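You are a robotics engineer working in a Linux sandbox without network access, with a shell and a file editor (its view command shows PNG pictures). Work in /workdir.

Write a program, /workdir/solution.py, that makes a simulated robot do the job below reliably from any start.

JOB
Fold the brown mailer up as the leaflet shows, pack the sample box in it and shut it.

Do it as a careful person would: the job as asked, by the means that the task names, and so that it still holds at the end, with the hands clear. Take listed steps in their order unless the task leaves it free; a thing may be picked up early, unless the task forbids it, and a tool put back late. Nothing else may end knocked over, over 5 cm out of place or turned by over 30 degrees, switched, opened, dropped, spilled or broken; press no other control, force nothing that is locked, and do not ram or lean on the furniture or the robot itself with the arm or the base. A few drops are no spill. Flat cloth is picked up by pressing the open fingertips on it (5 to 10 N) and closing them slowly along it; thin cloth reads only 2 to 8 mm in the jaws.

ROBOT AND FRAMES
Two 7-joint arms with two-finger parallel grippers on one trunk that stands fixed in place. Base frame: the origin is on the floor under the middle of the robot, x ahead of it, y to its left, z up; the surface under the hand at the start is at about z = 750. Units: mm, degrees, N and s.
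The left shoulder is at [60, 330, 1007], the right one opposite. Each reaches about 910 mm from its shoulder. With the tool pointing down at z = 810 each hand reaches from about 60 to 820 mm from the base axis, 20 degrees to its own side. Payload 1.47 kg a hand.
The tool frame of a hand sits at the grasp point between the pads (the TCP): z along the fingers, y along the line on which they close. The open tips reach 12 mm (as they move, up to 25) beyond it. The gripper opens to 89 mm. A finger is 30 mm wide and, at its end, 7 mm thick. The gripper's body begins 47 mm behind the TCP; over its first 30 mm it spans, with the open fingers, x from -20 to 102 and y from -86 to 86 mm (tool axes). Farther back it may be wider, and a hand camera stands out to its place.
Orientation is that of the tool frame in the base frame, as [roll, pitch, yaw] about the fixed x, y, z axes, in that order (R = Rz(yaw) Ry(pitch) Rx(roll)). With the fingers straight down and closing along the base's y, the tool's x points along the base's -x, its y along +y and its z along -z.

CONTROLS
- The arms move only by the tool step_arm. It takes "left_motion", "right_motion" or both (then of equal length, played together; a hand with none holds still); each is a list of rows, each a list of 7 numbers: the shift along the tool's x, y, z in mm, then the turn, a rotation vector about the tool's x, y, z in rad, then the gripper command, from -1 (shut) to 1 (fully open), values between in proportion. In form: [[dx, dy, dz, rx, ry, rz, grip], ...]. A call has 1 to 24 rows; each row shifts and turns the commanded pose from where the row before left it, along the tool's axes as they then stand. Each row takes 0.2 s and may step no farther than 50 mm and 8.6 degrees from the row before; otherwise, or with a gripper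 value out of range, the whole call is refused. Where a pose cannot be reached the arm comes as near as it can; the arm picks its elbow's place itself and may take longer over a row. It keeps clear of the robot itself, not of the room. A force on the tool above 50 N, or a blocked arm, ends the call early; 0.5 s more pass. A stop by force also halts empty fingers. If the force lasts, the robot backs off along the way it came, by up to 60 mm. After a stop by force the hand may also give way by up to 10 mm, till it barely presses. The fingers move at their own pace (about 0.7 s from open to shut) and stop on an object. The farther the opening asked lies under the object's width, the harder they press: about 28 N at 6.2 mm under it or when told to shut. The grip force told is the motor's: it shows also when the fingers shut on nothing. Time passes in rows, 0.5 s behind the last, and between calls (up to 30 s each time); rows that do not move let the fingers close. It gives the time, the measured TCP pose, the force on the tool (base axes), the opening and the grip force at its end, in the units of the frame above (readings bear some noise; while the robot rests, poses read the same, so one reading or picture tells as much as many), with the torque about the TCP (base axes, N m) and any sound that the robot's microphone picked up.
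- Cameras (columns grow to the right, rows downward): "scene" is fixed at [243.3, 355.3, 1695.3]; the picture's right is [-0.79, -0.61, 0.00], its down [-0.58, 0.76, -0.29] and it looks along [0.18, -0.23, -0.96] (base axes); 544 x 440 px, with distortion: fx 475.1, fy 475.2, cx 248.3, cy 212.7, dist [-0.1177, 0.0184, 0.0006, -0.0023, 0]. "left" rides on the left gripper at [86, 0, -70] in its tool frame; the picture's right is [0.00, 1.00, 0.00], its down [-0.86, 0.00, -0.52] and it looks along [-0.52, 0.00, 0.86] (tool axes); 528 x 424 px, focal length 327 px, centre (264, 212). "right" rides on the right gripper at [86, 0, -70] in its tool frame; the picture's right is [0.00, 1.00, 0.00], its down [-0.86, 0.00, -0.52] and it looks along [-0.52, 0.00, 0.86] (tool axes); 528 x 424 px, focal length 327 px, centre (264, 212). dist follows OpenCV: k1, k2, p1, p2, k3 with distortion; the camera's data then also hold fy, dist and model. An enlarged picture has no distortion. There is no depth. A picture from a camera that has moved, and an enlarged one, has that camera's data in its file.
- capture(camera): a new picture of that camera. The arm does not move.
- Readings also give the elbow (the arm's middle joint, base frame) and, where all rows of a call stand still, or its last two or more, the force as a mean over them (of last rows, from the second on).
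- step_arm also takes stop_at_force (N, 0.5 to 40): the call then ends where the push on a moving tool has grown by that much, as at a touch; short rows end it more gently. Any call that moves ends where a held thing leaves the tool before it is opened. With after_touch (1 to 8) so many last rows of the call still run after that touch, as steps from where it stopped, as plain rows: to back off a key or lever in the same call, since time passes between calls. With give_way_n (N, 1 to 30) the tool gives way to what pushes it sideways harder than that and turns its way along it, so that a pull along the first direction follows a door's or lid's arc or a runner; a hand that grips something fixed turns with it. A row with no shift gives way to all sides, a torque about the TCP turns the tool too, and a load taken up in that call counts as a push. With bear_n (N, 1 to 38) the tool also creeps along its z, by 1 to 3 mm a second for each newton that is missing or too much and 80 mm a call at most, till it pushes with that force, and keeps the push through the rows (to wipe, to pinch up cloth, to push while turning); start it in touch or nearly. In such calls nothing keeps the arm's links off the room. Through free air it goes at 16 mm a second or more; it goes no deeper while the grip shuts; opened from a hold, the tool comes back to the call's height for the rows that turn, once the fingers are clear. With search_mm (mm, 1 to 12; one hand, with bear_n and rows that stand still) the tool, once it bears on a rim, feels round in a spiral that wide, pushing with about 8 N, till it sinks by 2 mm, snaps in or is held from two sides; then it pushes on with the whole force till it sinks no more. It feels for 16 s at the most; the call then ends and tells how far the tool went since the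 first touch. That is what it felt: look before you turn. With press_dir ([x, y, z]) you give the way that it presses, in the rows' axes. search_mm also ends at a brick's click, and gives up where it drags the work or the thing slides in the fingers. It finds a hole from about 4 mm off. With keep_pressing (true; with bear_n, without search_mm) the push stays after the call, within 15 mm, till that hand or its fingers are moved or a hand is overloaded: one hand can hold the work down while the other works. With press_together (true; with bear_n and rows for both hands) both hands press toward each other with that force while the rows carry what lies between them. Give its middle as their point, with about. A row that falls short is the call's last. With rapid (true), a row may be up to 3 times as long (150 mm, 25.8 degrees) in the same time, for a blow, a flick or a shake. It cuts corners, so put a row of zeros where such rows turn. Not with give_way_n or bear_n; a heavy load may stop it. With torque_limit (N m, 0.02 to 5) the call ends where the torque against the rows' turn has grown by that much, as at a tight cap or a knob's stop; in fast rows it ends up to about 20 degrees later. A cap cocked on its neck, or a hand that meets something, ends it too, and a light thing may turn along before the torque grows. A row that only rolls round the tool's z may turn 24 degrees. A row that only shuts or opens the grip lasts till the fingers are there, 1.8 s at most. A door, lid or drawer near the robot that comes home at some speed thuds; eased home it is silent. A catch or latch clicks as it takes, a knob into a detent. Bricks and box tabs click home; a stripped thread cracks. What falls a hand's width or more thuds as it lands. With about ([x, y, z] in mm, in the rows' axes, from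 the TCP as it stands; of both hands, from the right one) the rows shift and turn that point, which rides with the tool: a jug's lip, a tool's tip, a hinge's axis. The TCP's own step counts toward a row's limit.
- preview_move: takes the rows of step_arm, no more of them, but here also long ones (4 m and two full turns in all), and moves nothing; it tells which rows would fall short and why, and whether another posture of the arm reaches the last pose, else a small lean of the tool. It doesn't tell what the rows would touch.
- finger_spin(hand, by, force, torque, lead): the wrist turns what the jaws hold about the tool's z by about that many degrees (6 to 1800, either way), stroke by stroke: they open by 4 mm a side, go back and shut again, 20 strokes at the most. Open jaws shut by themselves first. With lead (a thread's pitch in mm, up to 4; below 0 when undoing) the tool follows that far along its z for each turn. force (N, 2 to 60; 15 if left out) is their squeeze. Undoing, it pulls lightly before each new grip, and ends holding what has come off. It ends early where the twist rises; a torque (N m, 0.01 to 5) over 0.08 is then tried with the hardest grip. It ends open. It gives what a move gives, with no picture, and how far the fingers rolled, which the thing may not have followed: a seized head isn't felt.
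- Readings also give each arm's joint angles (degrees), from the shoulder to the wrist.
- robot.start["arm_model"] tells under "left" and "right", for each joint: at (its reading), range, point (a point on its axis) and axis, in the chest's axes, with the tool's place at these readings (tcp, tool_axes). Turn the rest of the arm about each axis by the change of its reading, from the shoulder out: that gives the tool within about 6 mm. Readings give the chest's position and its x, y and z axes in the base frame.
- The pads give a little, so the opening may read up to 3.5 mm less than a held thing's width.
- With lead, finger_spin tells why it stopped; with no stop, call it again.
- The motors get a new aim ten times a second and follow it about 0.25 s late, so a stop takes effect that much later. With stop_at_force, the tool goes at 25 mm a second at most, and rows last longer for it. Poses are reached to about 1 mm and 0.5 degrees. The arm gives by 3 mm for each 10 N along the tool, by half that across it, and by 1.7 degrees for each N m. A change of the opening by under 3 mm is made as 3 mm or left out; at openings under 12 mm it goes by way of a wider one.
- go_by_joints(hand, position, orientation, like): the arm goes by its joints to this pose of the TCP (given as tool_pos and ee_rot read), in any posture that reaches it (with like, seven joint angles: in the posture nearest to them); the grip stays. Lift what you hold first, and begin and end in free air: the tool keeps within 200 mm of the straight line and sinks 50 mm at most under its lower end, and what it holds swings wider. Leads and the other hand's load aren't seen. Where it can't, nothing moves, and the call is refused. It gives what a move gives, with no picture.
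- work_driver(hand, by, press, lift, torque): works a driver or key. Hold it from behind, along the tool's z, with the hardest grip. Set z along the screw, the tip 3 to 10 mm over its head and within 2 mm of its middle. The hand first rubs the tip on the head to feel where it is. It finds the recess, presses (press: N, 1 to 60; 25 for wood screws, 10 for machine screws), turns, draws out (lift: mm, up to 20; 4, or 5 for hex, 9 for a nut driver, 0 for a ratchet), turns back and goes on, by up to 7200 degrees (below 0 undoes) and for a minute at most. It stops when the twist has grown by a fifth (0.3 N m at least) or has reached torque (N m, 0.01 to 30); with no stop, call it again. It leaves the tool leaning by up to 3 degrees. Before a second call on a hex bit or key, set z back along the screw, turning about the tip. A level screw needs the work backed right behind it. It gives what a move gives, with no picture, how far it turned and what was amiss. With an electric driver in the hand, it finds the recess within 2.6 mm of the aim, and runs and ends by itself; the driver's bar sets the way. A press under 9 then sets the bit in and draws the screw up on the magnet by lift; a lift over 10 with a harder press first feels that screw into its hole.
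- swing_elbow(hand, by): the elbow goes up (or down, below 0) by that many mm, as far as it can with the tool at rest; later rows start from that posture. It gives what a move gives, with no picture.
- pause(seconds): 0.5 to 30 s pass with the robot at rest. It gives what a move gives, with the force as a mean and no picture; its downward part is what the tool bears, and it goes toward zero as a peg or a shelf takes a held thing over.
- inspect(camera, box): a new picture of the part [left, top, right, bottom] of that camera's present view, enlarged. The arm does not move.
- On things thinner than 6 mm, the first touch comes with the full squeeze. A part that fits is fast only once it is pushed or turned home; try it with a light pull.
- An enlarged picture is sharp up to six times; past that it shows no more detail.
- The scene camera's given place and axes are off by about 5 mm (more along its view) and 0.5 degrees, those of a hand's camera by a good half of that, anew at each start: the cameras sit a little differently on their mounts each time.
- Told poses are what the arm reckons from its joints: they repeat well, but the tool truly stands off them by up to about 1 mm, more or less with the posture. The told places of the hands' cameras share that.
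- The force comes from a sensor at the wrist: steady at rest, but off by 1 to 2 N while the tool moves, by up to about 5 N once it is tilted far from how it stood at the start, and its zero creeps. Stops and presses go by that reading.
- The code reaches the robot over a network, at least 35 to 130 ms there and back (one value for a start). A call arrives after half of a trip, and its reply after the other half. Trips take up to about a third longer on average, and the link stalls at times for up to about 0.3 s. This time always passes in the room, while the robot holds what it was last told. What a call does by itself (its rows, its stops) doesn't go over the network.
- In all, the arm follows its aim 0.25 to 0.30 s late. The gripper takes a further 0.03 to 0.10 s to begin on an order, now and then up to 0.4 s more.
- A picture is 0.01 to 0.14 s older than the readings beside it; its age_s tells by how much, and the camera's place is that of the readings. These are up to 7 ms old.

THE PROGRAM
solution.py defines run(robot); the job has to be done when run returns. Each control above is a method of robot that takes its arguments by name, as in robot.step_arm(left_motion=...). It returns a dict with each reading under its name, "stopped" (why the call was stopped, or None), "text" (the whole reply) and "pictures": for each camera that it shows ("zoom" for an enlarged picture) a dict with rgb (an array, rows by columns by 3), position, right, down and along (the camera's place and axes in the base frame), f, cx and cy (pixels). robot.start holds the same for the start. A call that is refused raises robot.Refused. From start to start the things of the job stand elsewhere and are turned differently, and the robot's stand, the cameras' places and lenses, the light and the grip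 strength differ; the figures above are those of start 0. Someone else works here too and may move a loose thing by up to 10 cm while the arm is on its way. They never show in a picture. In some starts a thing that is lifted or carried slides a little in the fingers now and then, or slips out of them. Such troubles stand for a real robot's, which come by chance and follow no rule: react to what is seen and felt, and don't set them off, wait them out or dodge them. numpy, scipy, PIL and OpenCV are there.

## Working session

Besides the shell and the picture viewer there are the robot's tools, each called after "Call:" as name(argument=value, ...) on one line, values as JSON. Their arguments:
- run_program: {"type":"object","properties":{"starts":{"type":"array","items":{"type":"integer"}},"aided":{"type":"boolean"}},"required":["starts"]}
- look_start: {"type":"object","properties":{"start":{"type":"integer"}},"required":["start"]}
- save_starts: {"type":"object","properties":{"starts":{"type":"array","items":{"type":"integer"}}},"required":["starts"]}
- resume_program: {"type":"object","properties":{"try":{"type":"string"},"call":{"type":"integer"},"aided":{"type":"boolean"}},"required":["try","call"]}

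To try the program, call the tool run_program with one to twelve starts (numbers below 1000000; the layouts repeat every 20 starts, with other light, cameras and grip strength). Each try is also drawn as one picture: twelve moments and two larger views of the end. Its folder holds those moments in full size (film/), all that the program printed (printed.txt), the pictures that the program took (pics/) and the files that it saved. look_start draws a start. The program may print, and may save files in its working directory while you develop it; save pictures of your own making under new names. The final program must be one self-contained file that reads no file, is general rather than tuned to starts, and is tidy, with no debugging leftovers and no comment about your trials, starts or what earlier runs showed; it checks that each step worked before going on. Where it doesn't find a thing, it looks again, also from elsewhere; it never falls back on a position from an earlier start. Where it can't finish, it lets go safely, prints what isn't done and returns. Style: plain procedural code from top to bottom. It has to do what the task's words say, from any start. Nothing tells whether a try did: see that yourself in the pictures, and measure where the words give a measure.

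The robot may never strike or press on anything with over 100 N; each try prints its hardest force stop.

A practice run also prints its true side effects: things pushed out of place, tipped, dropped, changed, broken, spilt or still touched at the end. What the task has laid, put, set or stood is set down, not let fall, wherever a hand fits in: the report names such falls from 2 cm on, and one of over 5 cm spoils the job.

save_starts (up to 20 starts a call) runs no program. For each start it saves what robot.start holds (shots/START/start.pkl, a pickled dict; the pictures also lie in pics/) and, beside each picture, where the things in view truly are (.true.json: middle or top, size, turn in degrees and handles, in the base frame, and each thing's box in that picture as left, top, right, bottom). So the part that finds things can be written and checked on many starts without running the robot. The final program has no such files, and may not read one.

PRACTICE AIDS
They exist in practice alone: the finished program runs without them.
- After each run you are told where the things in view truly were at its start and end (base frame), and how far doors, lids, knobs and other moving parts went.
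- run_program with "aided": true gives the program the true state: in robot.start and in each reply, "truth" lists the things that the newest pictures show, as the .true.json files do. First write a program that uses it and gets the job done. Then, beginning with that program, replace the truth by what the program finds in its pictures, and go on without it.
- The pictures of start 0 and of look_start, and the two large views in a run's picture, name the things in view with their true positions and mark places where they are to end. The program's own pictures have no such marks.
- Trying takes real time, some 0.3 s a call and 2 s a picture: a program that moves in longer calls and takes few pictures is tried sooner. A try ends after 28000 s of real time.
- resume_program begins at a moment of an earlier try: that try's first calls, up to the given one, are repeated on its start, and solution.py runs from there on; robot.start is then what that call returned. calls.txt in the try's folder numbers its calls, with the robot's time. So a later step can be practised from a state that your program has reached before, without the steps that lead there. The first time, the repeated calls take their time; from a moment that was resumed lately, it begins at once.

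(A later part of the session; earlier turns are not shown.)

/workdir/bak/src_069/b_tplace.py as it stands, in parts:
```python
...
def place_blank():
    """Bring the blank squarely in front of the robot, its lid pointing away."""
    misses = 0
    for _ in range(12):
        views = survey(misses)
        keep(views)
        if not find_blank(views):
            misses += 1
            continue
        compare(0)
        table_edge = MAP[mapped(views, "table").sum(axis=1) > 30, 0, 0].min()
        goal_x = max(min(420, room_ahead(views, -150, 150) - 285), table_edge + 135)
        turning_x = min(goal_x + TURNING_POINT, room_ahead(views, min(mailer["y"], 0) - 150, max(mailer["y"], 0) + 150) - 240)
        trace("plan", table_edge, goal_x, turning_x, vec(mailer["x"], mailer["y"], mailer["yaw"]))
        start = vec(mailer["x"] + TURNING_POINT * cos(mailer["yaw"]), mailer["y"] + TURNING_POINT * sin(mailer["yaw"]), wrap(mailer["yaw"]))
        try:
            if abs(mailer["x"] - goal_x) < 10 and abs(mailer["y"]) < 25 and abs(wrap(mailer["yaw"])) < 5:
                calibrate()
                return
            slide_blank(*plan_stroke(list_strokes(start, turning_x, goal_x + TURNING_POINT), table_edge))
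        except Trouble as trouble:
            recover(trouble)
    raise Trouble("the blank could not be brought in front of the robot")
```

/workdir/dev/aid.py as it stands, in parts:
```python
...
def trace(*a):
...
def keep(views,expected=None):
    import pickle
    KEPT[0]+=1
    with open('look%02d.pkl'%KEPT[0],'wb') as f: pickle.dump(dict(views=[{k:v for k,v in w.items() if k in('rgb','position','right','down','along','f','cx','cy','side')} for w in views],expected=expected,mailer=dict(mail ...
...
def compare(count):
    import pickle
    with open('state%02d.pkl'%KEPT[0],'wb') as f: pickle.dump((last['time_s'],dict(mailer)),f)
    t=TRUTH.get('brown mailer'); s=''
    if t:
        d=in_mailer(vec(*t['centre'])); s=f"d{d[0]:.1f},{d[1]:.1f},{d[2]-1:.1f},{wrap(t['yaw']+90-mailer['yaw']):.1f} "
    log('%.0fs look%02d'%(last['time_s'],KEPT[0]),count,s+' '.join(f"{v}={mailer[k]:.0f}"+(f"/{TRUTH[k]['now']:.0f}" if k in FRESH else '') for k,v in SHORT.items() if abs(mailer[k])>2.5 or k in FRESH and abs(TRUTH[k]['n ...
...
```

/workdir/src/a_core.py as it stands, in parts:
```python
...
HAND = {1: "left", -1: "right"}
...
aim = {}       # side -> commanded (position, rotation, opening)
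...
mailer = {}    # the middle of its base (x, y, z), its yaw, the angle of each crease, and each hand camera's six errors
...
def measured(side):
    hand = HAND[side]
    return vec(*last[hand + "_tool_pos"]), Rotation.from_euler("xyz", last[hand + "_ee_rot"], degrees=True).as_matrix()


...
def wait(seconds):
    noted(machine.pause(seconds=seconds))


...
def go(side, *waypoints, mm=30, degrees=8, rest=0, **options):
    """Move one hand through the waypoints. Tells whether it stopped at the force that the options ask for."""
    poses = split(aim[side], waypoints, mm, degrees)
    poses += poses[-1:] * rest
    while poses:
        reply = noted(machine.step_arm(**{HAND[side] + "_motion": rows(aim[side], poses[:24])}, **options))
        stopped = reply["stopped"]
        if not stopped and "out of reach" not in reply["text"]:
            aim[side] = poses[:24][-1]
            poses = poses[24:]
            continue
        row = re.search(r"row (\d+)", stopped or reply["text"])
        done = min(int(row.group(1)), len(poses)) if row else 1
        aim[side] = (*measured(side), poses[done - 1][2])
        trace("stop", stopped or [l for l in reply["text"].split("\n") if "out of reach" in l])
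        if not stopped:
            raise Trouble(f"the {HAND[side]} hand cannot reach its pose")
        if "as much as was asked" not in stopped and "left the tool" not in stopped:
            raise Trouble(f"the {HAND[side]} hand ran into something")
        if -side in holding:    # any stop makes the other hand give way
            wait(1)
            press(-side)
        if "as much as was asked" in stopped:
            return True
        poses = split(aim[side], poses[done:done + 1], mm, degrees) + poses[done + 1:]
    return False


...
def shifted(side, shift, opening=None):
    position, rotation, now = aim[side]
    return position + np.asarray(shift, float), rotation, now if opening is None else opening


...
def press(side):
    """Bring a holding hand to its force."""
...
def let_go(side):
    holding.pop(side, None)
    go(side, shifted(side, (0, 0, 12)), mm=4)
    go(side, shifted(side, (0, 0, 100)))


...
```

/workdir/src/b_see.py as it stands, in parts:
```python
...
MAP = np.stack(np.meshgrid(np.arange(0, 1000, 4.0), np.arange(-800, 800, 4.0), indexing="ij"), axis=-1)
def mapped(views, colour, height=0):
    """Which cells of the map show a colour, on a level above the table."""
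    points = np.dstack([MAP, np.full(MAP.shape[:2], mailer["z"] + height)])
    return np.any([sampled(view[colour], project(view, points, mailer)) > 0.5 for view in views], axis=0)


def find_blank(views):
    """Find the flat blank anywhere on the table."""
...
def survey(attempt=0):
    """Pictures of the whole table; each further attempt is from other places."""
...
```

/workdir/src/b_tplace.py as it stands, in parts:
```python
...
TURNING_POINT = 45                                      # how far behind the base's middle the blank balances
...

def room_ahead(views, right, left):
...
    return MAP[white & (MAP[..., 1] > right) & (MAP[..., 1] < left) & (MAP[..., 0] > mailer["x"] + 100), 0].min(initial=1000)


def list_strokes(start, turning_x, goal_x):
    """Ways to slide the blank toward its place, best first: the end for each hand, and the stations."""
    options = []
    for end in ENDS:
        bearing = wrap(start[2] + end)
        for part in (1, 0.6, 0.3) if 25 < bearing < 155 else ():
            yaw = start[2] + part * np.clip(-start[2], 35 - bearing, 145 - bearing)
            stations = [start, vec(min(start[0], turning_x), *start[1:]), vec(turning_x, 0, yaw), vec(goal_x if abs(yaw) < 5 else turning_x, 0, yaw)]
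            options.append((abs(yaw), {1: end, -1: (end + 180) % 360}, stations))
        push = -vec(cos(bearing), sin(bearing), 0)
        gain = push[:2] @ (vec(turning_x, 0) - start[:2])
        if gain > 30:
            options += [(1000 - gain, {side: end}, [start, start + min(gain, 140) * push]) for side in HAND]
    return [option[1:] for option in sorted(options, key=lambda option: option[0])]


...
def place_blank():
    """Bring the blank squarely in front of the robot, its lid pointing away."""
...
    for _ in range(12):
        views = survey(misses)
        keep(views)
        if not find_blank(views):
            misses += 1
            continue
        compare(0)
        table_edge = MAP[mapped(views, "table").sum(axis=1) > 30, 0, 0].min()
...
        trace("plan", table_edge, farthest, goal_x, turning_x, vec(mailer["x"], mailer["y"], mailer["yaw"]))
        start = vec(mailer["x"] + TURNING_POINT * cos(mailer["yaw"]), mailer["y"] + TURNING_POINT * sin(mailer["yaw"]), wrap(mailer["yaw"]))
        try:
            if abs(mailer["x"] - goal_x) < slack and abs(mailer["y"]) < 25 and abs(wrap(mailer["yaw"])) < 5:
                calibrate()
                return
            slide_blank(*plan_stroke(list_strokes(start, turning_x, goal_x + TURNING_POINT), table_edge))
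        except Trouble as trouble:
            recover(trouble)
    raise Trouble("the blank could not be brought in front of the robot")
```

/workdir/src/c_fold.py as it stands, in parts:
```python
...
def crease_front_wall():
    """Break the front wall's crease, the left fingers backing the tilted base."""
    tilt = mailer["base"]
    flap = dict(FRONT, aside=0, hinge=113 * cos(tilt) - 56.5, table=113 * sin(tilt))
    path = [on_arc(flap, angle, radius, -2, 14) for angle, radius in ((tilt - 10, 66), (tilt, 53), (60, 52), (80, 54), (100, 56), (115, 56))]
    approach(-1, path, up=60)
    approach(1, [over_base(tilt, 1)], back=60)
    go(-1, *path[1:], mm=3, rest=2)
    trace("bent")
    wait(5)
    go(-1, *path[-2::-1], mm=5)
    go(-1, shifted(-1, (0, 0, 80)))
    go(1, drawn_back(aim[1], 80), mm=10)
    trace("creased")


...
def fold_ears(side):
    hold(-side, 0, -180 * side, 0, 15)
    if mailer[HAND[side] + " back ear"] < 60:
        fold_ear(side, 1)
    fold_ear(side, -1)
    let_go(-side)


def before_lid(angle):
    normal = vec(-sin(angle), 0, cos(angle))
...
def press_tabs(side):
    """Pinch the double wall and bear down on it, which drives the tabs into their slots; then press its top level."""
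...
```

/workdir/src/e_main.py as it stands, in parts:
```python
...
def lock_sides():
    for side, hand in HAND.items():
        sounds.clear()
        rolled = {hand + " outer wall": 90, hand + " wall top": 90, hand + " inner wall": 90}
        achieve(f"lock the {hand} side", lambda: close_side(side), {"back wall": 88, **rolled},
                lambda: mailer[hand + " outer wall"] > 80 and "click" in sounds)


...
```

View /tmp/v.png

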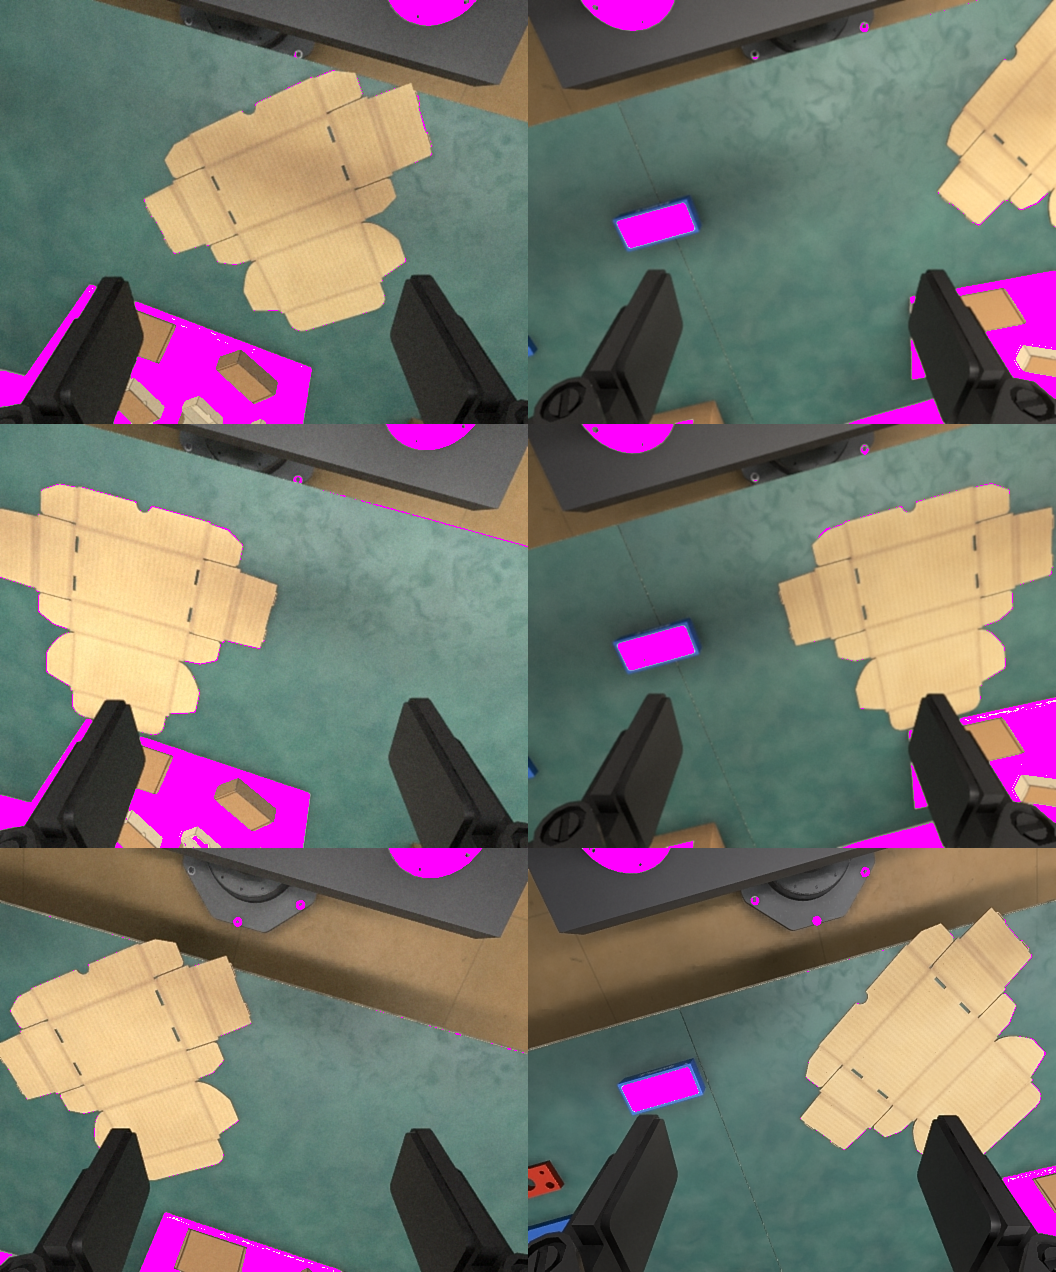

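```bash
cd /workdir; cp -r src bak/src_069; python - <<'E'
import re
p='src/b_tplace.py'; s=open(p).read()
old=s[s.index('def room_ahead'):s.index('def list_strokes')]
new='''def room_ahead(views, right, left):
    """How far ahead the table is clear of the leaflet between these two values of y."""
    white = np.any([cv2.morphologyEx(mapped([view], "white").astype(np.uint8), cv2.MORPH_OPEN, np.ones((3, 3))) for view in views], axis=0)
    return MAP[white & (MAP[..., 1] > right) & (MAP[..., 1] < left) & (MAP[..., 0] > mailer["x"] + 100), 0].min(initial=1000)


'''
s=s.replace(old,new)
old=s[s.index('    misses = 0\n'):s.index('        trace("plan"')]
new='''    misses, from_afar = 0, survey(1)
    for _ in range(12):
        views = survey(misses)
        keep(views)
        if not find_blank(views):
            misses += 1
            continue
        compare(0)
        table_edge = MAP[mapped(views, "table").sum(axis=1) > 30, 0, 0].min()
        nearest, farthest = table_edge + 127, room_ahead(views + from_afar, -110, 110) - 277
        slack = np.clip((farthest - nearest) / 2, 5, 9)
        goal_x = max(min(420, farthest - slack), nearest + slack)
        turning_x = min(goal_x + TURNING_POINT, room_ahead(views + from_afar, min(mailer["y"], 0) - 150, max(mailer["y"], 0) + 150) - 235)
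'''
s=s.replace(old,new)
s=s.replace('abs(mailer["x"] - goal_x) < 10 and','abs(mailer["x"] - goal_x) < slack and')
s=s.replace('trace("plan", table_edge, goal_x,','trace("plan", table_edge, farthest, goal_x,')
open(p,'w').write(s)
E
grep -n -A12 "crease the front wall" runs/069_start41/log.txt | cut -c1-220; grep -n -B3 -A14 "lock the left" runs/069_start44/log.txt | cut -c1-220; grep -n -A12 "put the sample" runs/069_start59/log.txt | cut -c1-220;  head -20 runs/069_start57/log.txt | cut -c1-220
```

```text
29:318s STEP crease the front wall d14,-1,41,1 tilt45|F=1 B=44|L-0.7,1.5,1.0 R1.0,0.1,1.1
30-346s bent d20,-1,44,-0 tilt49|F=64 B=49|L3.8,0.9,3.5 R-5.5,-0.6,4.1
31-  ! ['right hand out of reach, approached as far as the arm can: row 2 (row 2: the arm would meet the other arm; short by 11.0 mm and 0.0 degrees)']
32-357s recover the right hand cannot reach its pose d17,-1,41,-0 tilt45|F=36 B=45|L-0.5,1.5,0.0
33-377s look09 419 d14.8,-0.9,40.7,0.3 F=39/36 B=-0/45
34-377s STEP tip the blank onto its base d15,-1,41,0 tilt45|F=36 B=45|L-0.4,1.5,1.0 R1.0,0.1,1.2
35-393s tipped d-3,-1,-0,0|F=36 B=41|L-0.0,1.1,0.5 R0.9,0.1,1.2
36-405s look10 372 d-0.9,-1.3,-0.3,0.4 F=36/36 B=41
37-405s STEP fold the front wall up d-1,-1,-0,0|F=36|L-0.5,1.6,0.9 R0.9,0.1,1.0
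38-466s over d0,-1,-0,1|F=157 B=41 lFE=-68 rFE=-68|L-0.5,1.6,24.1 R-6.6,-0.3,5.5
39-  ! stopped in row 4 (right hand): the held thing left the tool; the commanded pose is now the measured one
40-492s look11 464 d-1.0,-1.0,-0.3,1.1 F=93/94 B=41 lFE=-36/-38 rFE=-36/-38
41-492s STEP fold the back wall up d-1,-1,-0,1|F=94 lFE=-38 rFE=-38|L-0.7,1.9,0.9 R0.9,0.2,1.4
44-740s nudge d0,0,1,-0|F=92 B=86 lFE=97 lBE=94 rFE=96 rBE=96|L-1.1,1.0,23.0 R-2.1,1.0,-0.8
45-752s nudge d0,0,1,-0|F=92 B=88 lFE=97 lBE=94 rFE=96 rBE=96|L-1.0,0.9,23.0 R1.1,-0.1,-0.5
46-768s look11 463 d-0.0,0.1,0.6,-0.3 F=90 B=88 lFE=96/97 lBE=94/94 rFE=96/96 rBE=93/96
47:768s STEP lock the left side d-0,0,1,-0|lFE=97 lBE=94 rFE=96 rBE=96|L-0.5,-0.8,-2.1 R0.9,0.0,-0.2
48-802s push 0.3 d-0,0,-0,-0|F=92 B=88 lFE=97 lBE=94 rFE=96 rBE=96|L0.7,6.2,0.8 R-0.1,-1.1,22.2
49-805s under d-0,0,-0,-0|F=92 B=88 lO=2 lW=2 lI=1 lFE=97 lBE=94 rFE=96 rBE=96|L1.1,5.5,-0.2 R-0.1,-1.3,22.3
50-821s prefold d-0,0,-0,-0|F=92 B=88 lO=90 lW=70 lI=36 lFE=97 lBE=94 rFE=96 rBE=96|L0.2,0.1,2.1 R-0.2,-1.0,22.0
51-  ! stopped in row 10 (left hand): the held thing left the tool; the commanded pose is now the measured one
52-851s raised d-0,0,-0,-0|F=92 B=88 lO=50 lW=43 lI=18 lFE=97 lBE=94 rFE=96 rBE=96|L-0.1,-0.8,-1.5 R0.6,-0.8,23.7
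53-868s rolled 29.7 d-0,0,-0,-0|F=91 B=88 lO=90 lW=99 lI=57 lFE=95 lBE=93 rFE=96 rBE=96|L0.2,-0.2,2.4 R0.6,-0.7,23.6
54-  ! stopped in row 13 (left hand): the held thing left the tool; the commanded pose is now the measured one
55-  ! stopped in row 1 (left hand): the held thing left the tool; the commanded pose is now the measured one
56-  ! stopped in row 17 (right hand): the force on the tool passed its limit at 52 N (the readings are from after the stop); the commanded pose is now the measured one
57-880s recover the right hand ran into something d-0,0,-0,-0|F=91 B=87 lO=90 lW=80 lI=99 lFE=90 lBE=90 rFE=96 rBE=96|L1.0,0.5,-0.3 R0.9,-2.4,4.1
58-   ~ heard: click, click
59-898s look12 459 d-0.2,-0.3,-0.4,-0.3 F=90 B=88 lO=90/90 lW=90/82 lI=90/97 lFE=96/90 lBE=94/90 rFE=96/96 rBE=93/96
60-898s STEP lock the right side d-0,-0,-0,-0|lO=90 lW=82 lI=97 lFE=90 lBE=90 rFE=96 rBE=96|L-0.4,-0.7,-2.0 R0.8,-0.1,-0.2
61-931s push -0.6 d-0,-0,-0,-0|F=91 B=88 lO=90 lW=82 lI=97 lFE=90 lBE=90 rFE=96 rBE=96|L-0.4,1.3,22.7 R-0.2,-6.1,2.0
90:1347s STEP put the sample box in d1,-1,-0,0|Lid=-37 T=63 lO=90 lW=89 lI=90 lFE=90 lBE=90 lG=96 rO=90 rW=88 rI=91 rFE=90 rG=96|R-0.8,0.3,-0.4
91-1353s samples [(232.0, array([ 400., -408.]), 90.0)] d1,-1,-0,0|Lid=-37 T=63 lO=90 lW=89 lI=90 lFE=90 lBE=90 lG=96 rO=90 rW=88 rI=91 rFE=90 rG=96|R-0.8,0.1,-0.4
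92-1359s samples [(228.0, array([ 400., -410.]), 90.0)] d1,-1,-0,0|T=63 lW=89 lFE=90 lG=96 rO=90 rW=88 rI=91 rFE=90 rG=96|R-0.6,0.2,-0.6
93-   ~ heard: thud
94-  ! stopped in row 4 (right hand): the held thing left the tool; the commanded pose is now the measured one
95-1377s carried 44.1 d1,-1,-0,0|F=90 B=90 Lid=-37 lO=90 lW=89 lI=90 lFE=90 lG=96 rO=90 rW=88 rI=91 rFE=90 rG=96|R-0.8,0.0,-0.4
96-1377s recover the sample box is not in the fingers d1,-1,-0,0|F=90 B=90 Lid=-37 lO=90 lW=89 lI=90 lFE=90 lG=96 rO=90 rW=88 rI=91 rFE=90 rG=96|R-0.8,0.0,-0.4
97-1388s look18 446 d0.7,-1.4,-0.5,0.5 F=90 B=89 Lid=-37/-37 T=63/63 lO=90/90 lW=90/89 lI=90/90 lFE=96/90 lBE=93/90 lG=99/96 rO=89/90 rW=90/88 rI=90/91 rFE=96/90 rBE=94 rG=98/96
98-1388s samples [] d1,-1,-0,1|Lid=-37 T=63 lO=90 lW=89 lI=90 lFE=90 lBE=90 lG=96 rO=90 rW=88 rI=91 rFE=90 rG=96|R-0.9,0.1,-0.3
99:1388s STEP put the sample box in d1,-1,-0,1|Lid=-37 T=63 lO=90 lW=89 lI=90 lFE=90 lBE=90 lG=96 rO=90 rW=88 rI=91 rFE=90 rG=96|R-0.9,0.1,-0.3
100-1394s samples [(228.0, array([ 392., -174.]), 90.0)] d1,-1,-0,1|Lid=-37 T=63 lO=90 lW=89 lI=90 lFE=90 lBE=90 lG=96 rO=90 rW=88 rI=91 rFE=90 rG=96|R-0.9,0.1,-0.3
101-1400s samples [(220.0, array([ 390., -178.]), 90.0)] d1,-1,-0,1|F=90 B=90 Lid=-37 T=63 lW=89 lI=90 lFE=90 lG=96 rO=90 rW=88 rI=91 rFE=90 rG=96|R-0.7,0.3,-0.5
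102-1416s carried 51.3 d1,-1,-0,1|F=90 B=90 Lid=-37 lO=90 lW=89 lI=90 lFE=90 lBE=90 lG=96 rO=90 rW=88 rI=91 rFE=90|R-0.9,0.1,-0.7
103-1424s set down [420.8   0.3 760.8] d1,-1,-0,1|F=90 B=90 Lid=-37 lO=90 lW=89 lI=90 lFE=90 lBE=90 lG=96 rO=90 rW=88 rI=91 rFE=90|R-0.9,0.2,0.1
104-1436s look19 470 d0.6,-1.1,-0.5,0.4 F=90 B=89 Lid=-37/-37 T=63/63 lO=90/90 lW=90/89 lI=90/90 lFE=96/90 lBE=93/90 lG=99/96 rO=89/90 rW=90/88 rI=90/91 rFE=96/90 rBE=94 rG=98/96
105-1436s samples [(220.0, array([422.,   2.]), 90.0), (220.0, array([426.,  10.]), 90.0)] d1,-1,-0,0|Lid=-37 T=63 lO=90 lW=89 lI=90 lFE=90 lBE=90 lG=96 rO=90 rW=88 rI=91 rFE=90 rG=96|L-0.8,-0.2,-0.5 R-0.9,0.3,-0.3
106-1436s STEP shut the lid d1,-1,-0,0|Lid=-37 T=63 lO=90 lW=89 lI=90 lFE=90 lBE=90 lG=96 rO=90 rW=88 rI=91 rFE=90 rG=96|L-0.8,-0.2,-0.5 R-0.9,0.3,-0.3
107-1451s held d1,-1,-0,0|F=90 B=90 Lid=-37 T=63 lO=90 lW=89 lI=90 lFE=90 lBE=90 lG=96 rW=88 rI=91 rFE=90|L0.1,0.1,12.4 R-0.9,0.2,-0.3
108-1488s close 52.5 d1,-1,-0,0|F=89 Lid=77 T=100 lO=90 lW=89 lI=90 lFE=90 lBE=90 lG=96 rW=88 rI=91 rFE=90 rG=96|L-0.2,0.1,12.5 R0.7,0.2,2.1
109-1493s down d1,-1,-0,0|F=89 Lid=91 T=88 lO=90 lW=89 lI=90 lFE=90 lG=96 rO=90 rW=88 rI=91 rFE=90 rG=96|R-1.5,-0.7,3.6
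110-1516s off d1,-1,-0,0|F=89 Lid=91 T=88 lO=90 lW=89 lI=90 lFE=90 lG=96 rO=90 rW=88 rI=91 rFE=90 rG=96|R-1.0,0.1,-0.1
111-1538s look20 310 d-0.7,-0.6,-0.5,-0.0 F=90/89 B=89 Lid=86/91 T=89 lO=90/90 lW=90/89 lI=90/90 lFE=96/90 lBE=93/90 lG=99/96 rO=89/90 rW=90/88 rI=90/91 rFE=96/90 rBE=94 rG=98/96
8s samples [(246.86188507080078, array([ 575.2, -206.4]), 26.56505012512207)] d570,117,0,46||
19s samples [(230.1176528930664, array([ 570.9, -209.9]), 28.07248878479004)] d570,117,0,46||
  ! stopped in row 5 (right hand): the held thing left the tool; the commanded pose is now the measured one
32s carried 43.6 d570,117,0,46||
32s recover the sample box is not in the fingers d570,117,0,46||
42s samples [(249.22915649414062, array([ 562.9, -220.7]), 32.735225677490234)] d570,117,0,46||
52s samples [(231.00985717773438, array([ 559.6, -224.8]), 32.47119140625)] d570,117,0,46||
64s carried 51.3 d570,117,0,46||
72s set down [ 428.5 -412.1  757.4] d570,117,0,46||
82s samples [(236.0, array([ 430., -410.]), 90.0)] d570,117,0,46||
84s blank 0.8 {'x': np.float64(568.0), 'y': np.float64(116.0), 'yaw': 44} d570,117,0,46||
84s look01 0 d4.8,3.3,0.0,0.4 
84s plan 348.0 483.0 528.0 [569.  111.3  45.6] d5,3,0,0||
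111s landed [0.6 0.2] d5,3,0,0||
137s slid -0.8 d-153,-38,1,-11||L3.2,2.0,-0.1 R-3.1,-2.1,-0.4
158s blank 0.8 {'x': np.float64(492.0), 'y': np.float64(-28.0), 'yaw': 36} d-152,-38,1,-11||
158s look02 0 d-2.1,-0.1,0.6,-0.4 
158s plan 348.0 483.0 528.0 [491.7 -22.7  35.4] d-2,-0,1,-0||
185s landed [ 0.1 -0.2] d-2,-0,1,-0||
204s slid -0.8 d4,26,-0,-35||L-0.2,3.0,0.0 R0.6,-3.1,-0.2
```

```bash
cd /workdir; awk '{for(i=1;i<=NF;i++) if($i+0>866 && $i+0<884 && i<=4){print; break}}' runs/069_start44/calls.txt | cut -c1-260 | tail -22; awk '$1>864 && $1<884' runs/069_start44/joints.txt | cut -c1-200; grep -h "passed its limit" runs/06[3-9]_*/log.txt | cut -c1-100; grep -c "left the tool" runs/069_*/log.txt
```

```text
387 868.4 s step_arm
388 873.0 s step_arm
389 874.6 s pause
390 875.8 s step_arm
391 879.6 s step_arm
392 881.3 s step_arm
393 882.9 s step_arm
868.4 416 83 784 | 140 -46 -104 132 -60 54 -102 | 261 431 1202 | 420 -18 776 | 144 -45 -115 135 -60 22 -109 | 268 -421 1199 |
873.0 416 92 800 | 136 -44 -100 133 -58 55 -103 | 249 438 1210 | 421 -19 777 | 144 -45 -115 135 -59 23 -109 | 268 -422 1199 |
874.6 416 92 800 | 136 -44 -100 133 -58 55 -103 | 249 438 1210 | 420 -18 777 | 144 -45 -115 135 -59 23 -109 | 268 -422 1199 |
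875.8 416 92 800 | 136 -44 -100 133 -58 55 -103 | 249 438 1210 | 420 -18 778 | 144 -45 -115 135 -59 23 -109 | 268 -422 1199 |
879.6 416 92 800 | 136 -44 -100 133 -58 55 -103 | 249 438 1210 | 421 -20 777 | 144 -45 -115 135 -60 22 -109 | 268 -424 1198 |
881.3 415 92 825 | 133 -43 -95 132 -54 58 -105 | 238 443 1217 | 421 -19 777 | 144 -45 -115 135 -60 23 -109 | 268 -424 1198 |
882.9 415 90 895 | 126 -42 -82 129 -46 66 -109 | 214 453 1230 | 421 -19 777 | 144 -45 -115 135 -60 23 -109 | 268 -424 1198 |
  ! stopped in row 4 (left hand): the force on the tool passed its limit at 50 N (the readings are f
  ! stopped in row 9 (left hand): the force on the tool passed its limit at 50 N (the readings are f
  ! stopped in row 17 (right hand): the force on the tool passed its limit at 52 N (the readings are
runs/069_start41/log.txt:4
runs/069_start44/log.txt:5
runs/069_start46/log.txt:5
runs/069_start47/log.txt:4
runs/069_start50/log.txt:7
runs/069_start56/log.txt:5
runs/069_start57/log.txt:7
runs/069_start59/log.txt:6
runs/069_start72/log.txt:0
```

```bash
cd /workdir; python - <<'E'
def sub(p,a,b):
    s=open(p).read(); assert s.count(a)==1,(p,a,s.count(a)); open(p,'w').write(s.replace(a,b))
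sub('src/a_core.py','''            wait(1)
            press(-side)
''','''            wait(1)
            aim[-side] = (*measured(-side), aim[-side][2])
            press(-side)
''')
sub('src/c_fold.py','''    go(-1, shifted(-1, (0, 0, 80)))
    go(1, drawn_back''','''    go(-1, shifted(-1, (0, -70, 60)))
    go(1, drawn_back''')
sub('src/c_fold.py','''    let_go(-side)
    press_tabs(side)
''','''    let_go(-side)
    press_tabs(side)
    mailer[HAND[side] + " tabs pressed"] = True
''')
sub('src/e_main.py','''lambda: mailer[hand + " outer wall"] > 80 and "click" in sounds)''','''lambda: mailer[hand + " outer wall"] > 80 and hand + " tabs pressed" in mailer and "click" in sounds)''')
E
echo "do_job(r)" | dev/mk; cat dev/sum; cat dev/final
```

```text
#!/bin/bash
# short account of all starts of a run: repeated steps, troubles
cd /workdir; n=${1:-$(ls -d runs/* | tail -1 | sed 's/_start.*//;s/runs.//')}; for d in runs/${n}_start*; do echo "== $d strokes $(($(grep -c ' plan ' $d/log.txt)-1)); repeats: $(grep STEP $d/log.txt | sed 's/.*STEP //; s/ d-\?[0-9]*,.*//; s/ |.*//' | uniq -c | awk '$1>1' | tr -s ' ' | tr '\n' ';')"; grep "recover\|TROUBLE\|  ! " $d/log.txt | grep -v "held thing left" | sed 's/ d-\?[0-9]*,.*//; s/ (the readings.*//; s/; the commanded.*//' | cut -c1-130;  grep look $d/log.txt | tail -1 | grep -o "^[0-9]*s\|Lid=[^ ]* T=[^ ]*" | tr '\n' ' '; echo; done
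#!/bin/bash
# builds the shipped program: the sources without the logging lines
cd /workdir; cat src/a_core.py src/b_*.py src/c_*.py src/d_*.py src/e_*.py | grep -vE '^\s*(trace|keep|compare)\(' > ${1:-solution.py}; python -m py_compile ${1:-solution.py} && python -m pyflakes ${1:-solution.py} 2>/dev/null; grep -nE 'trace|compare\(|keep\(|truth' ${1:-solution.py}; wc -l ${1:-solution.py}
```

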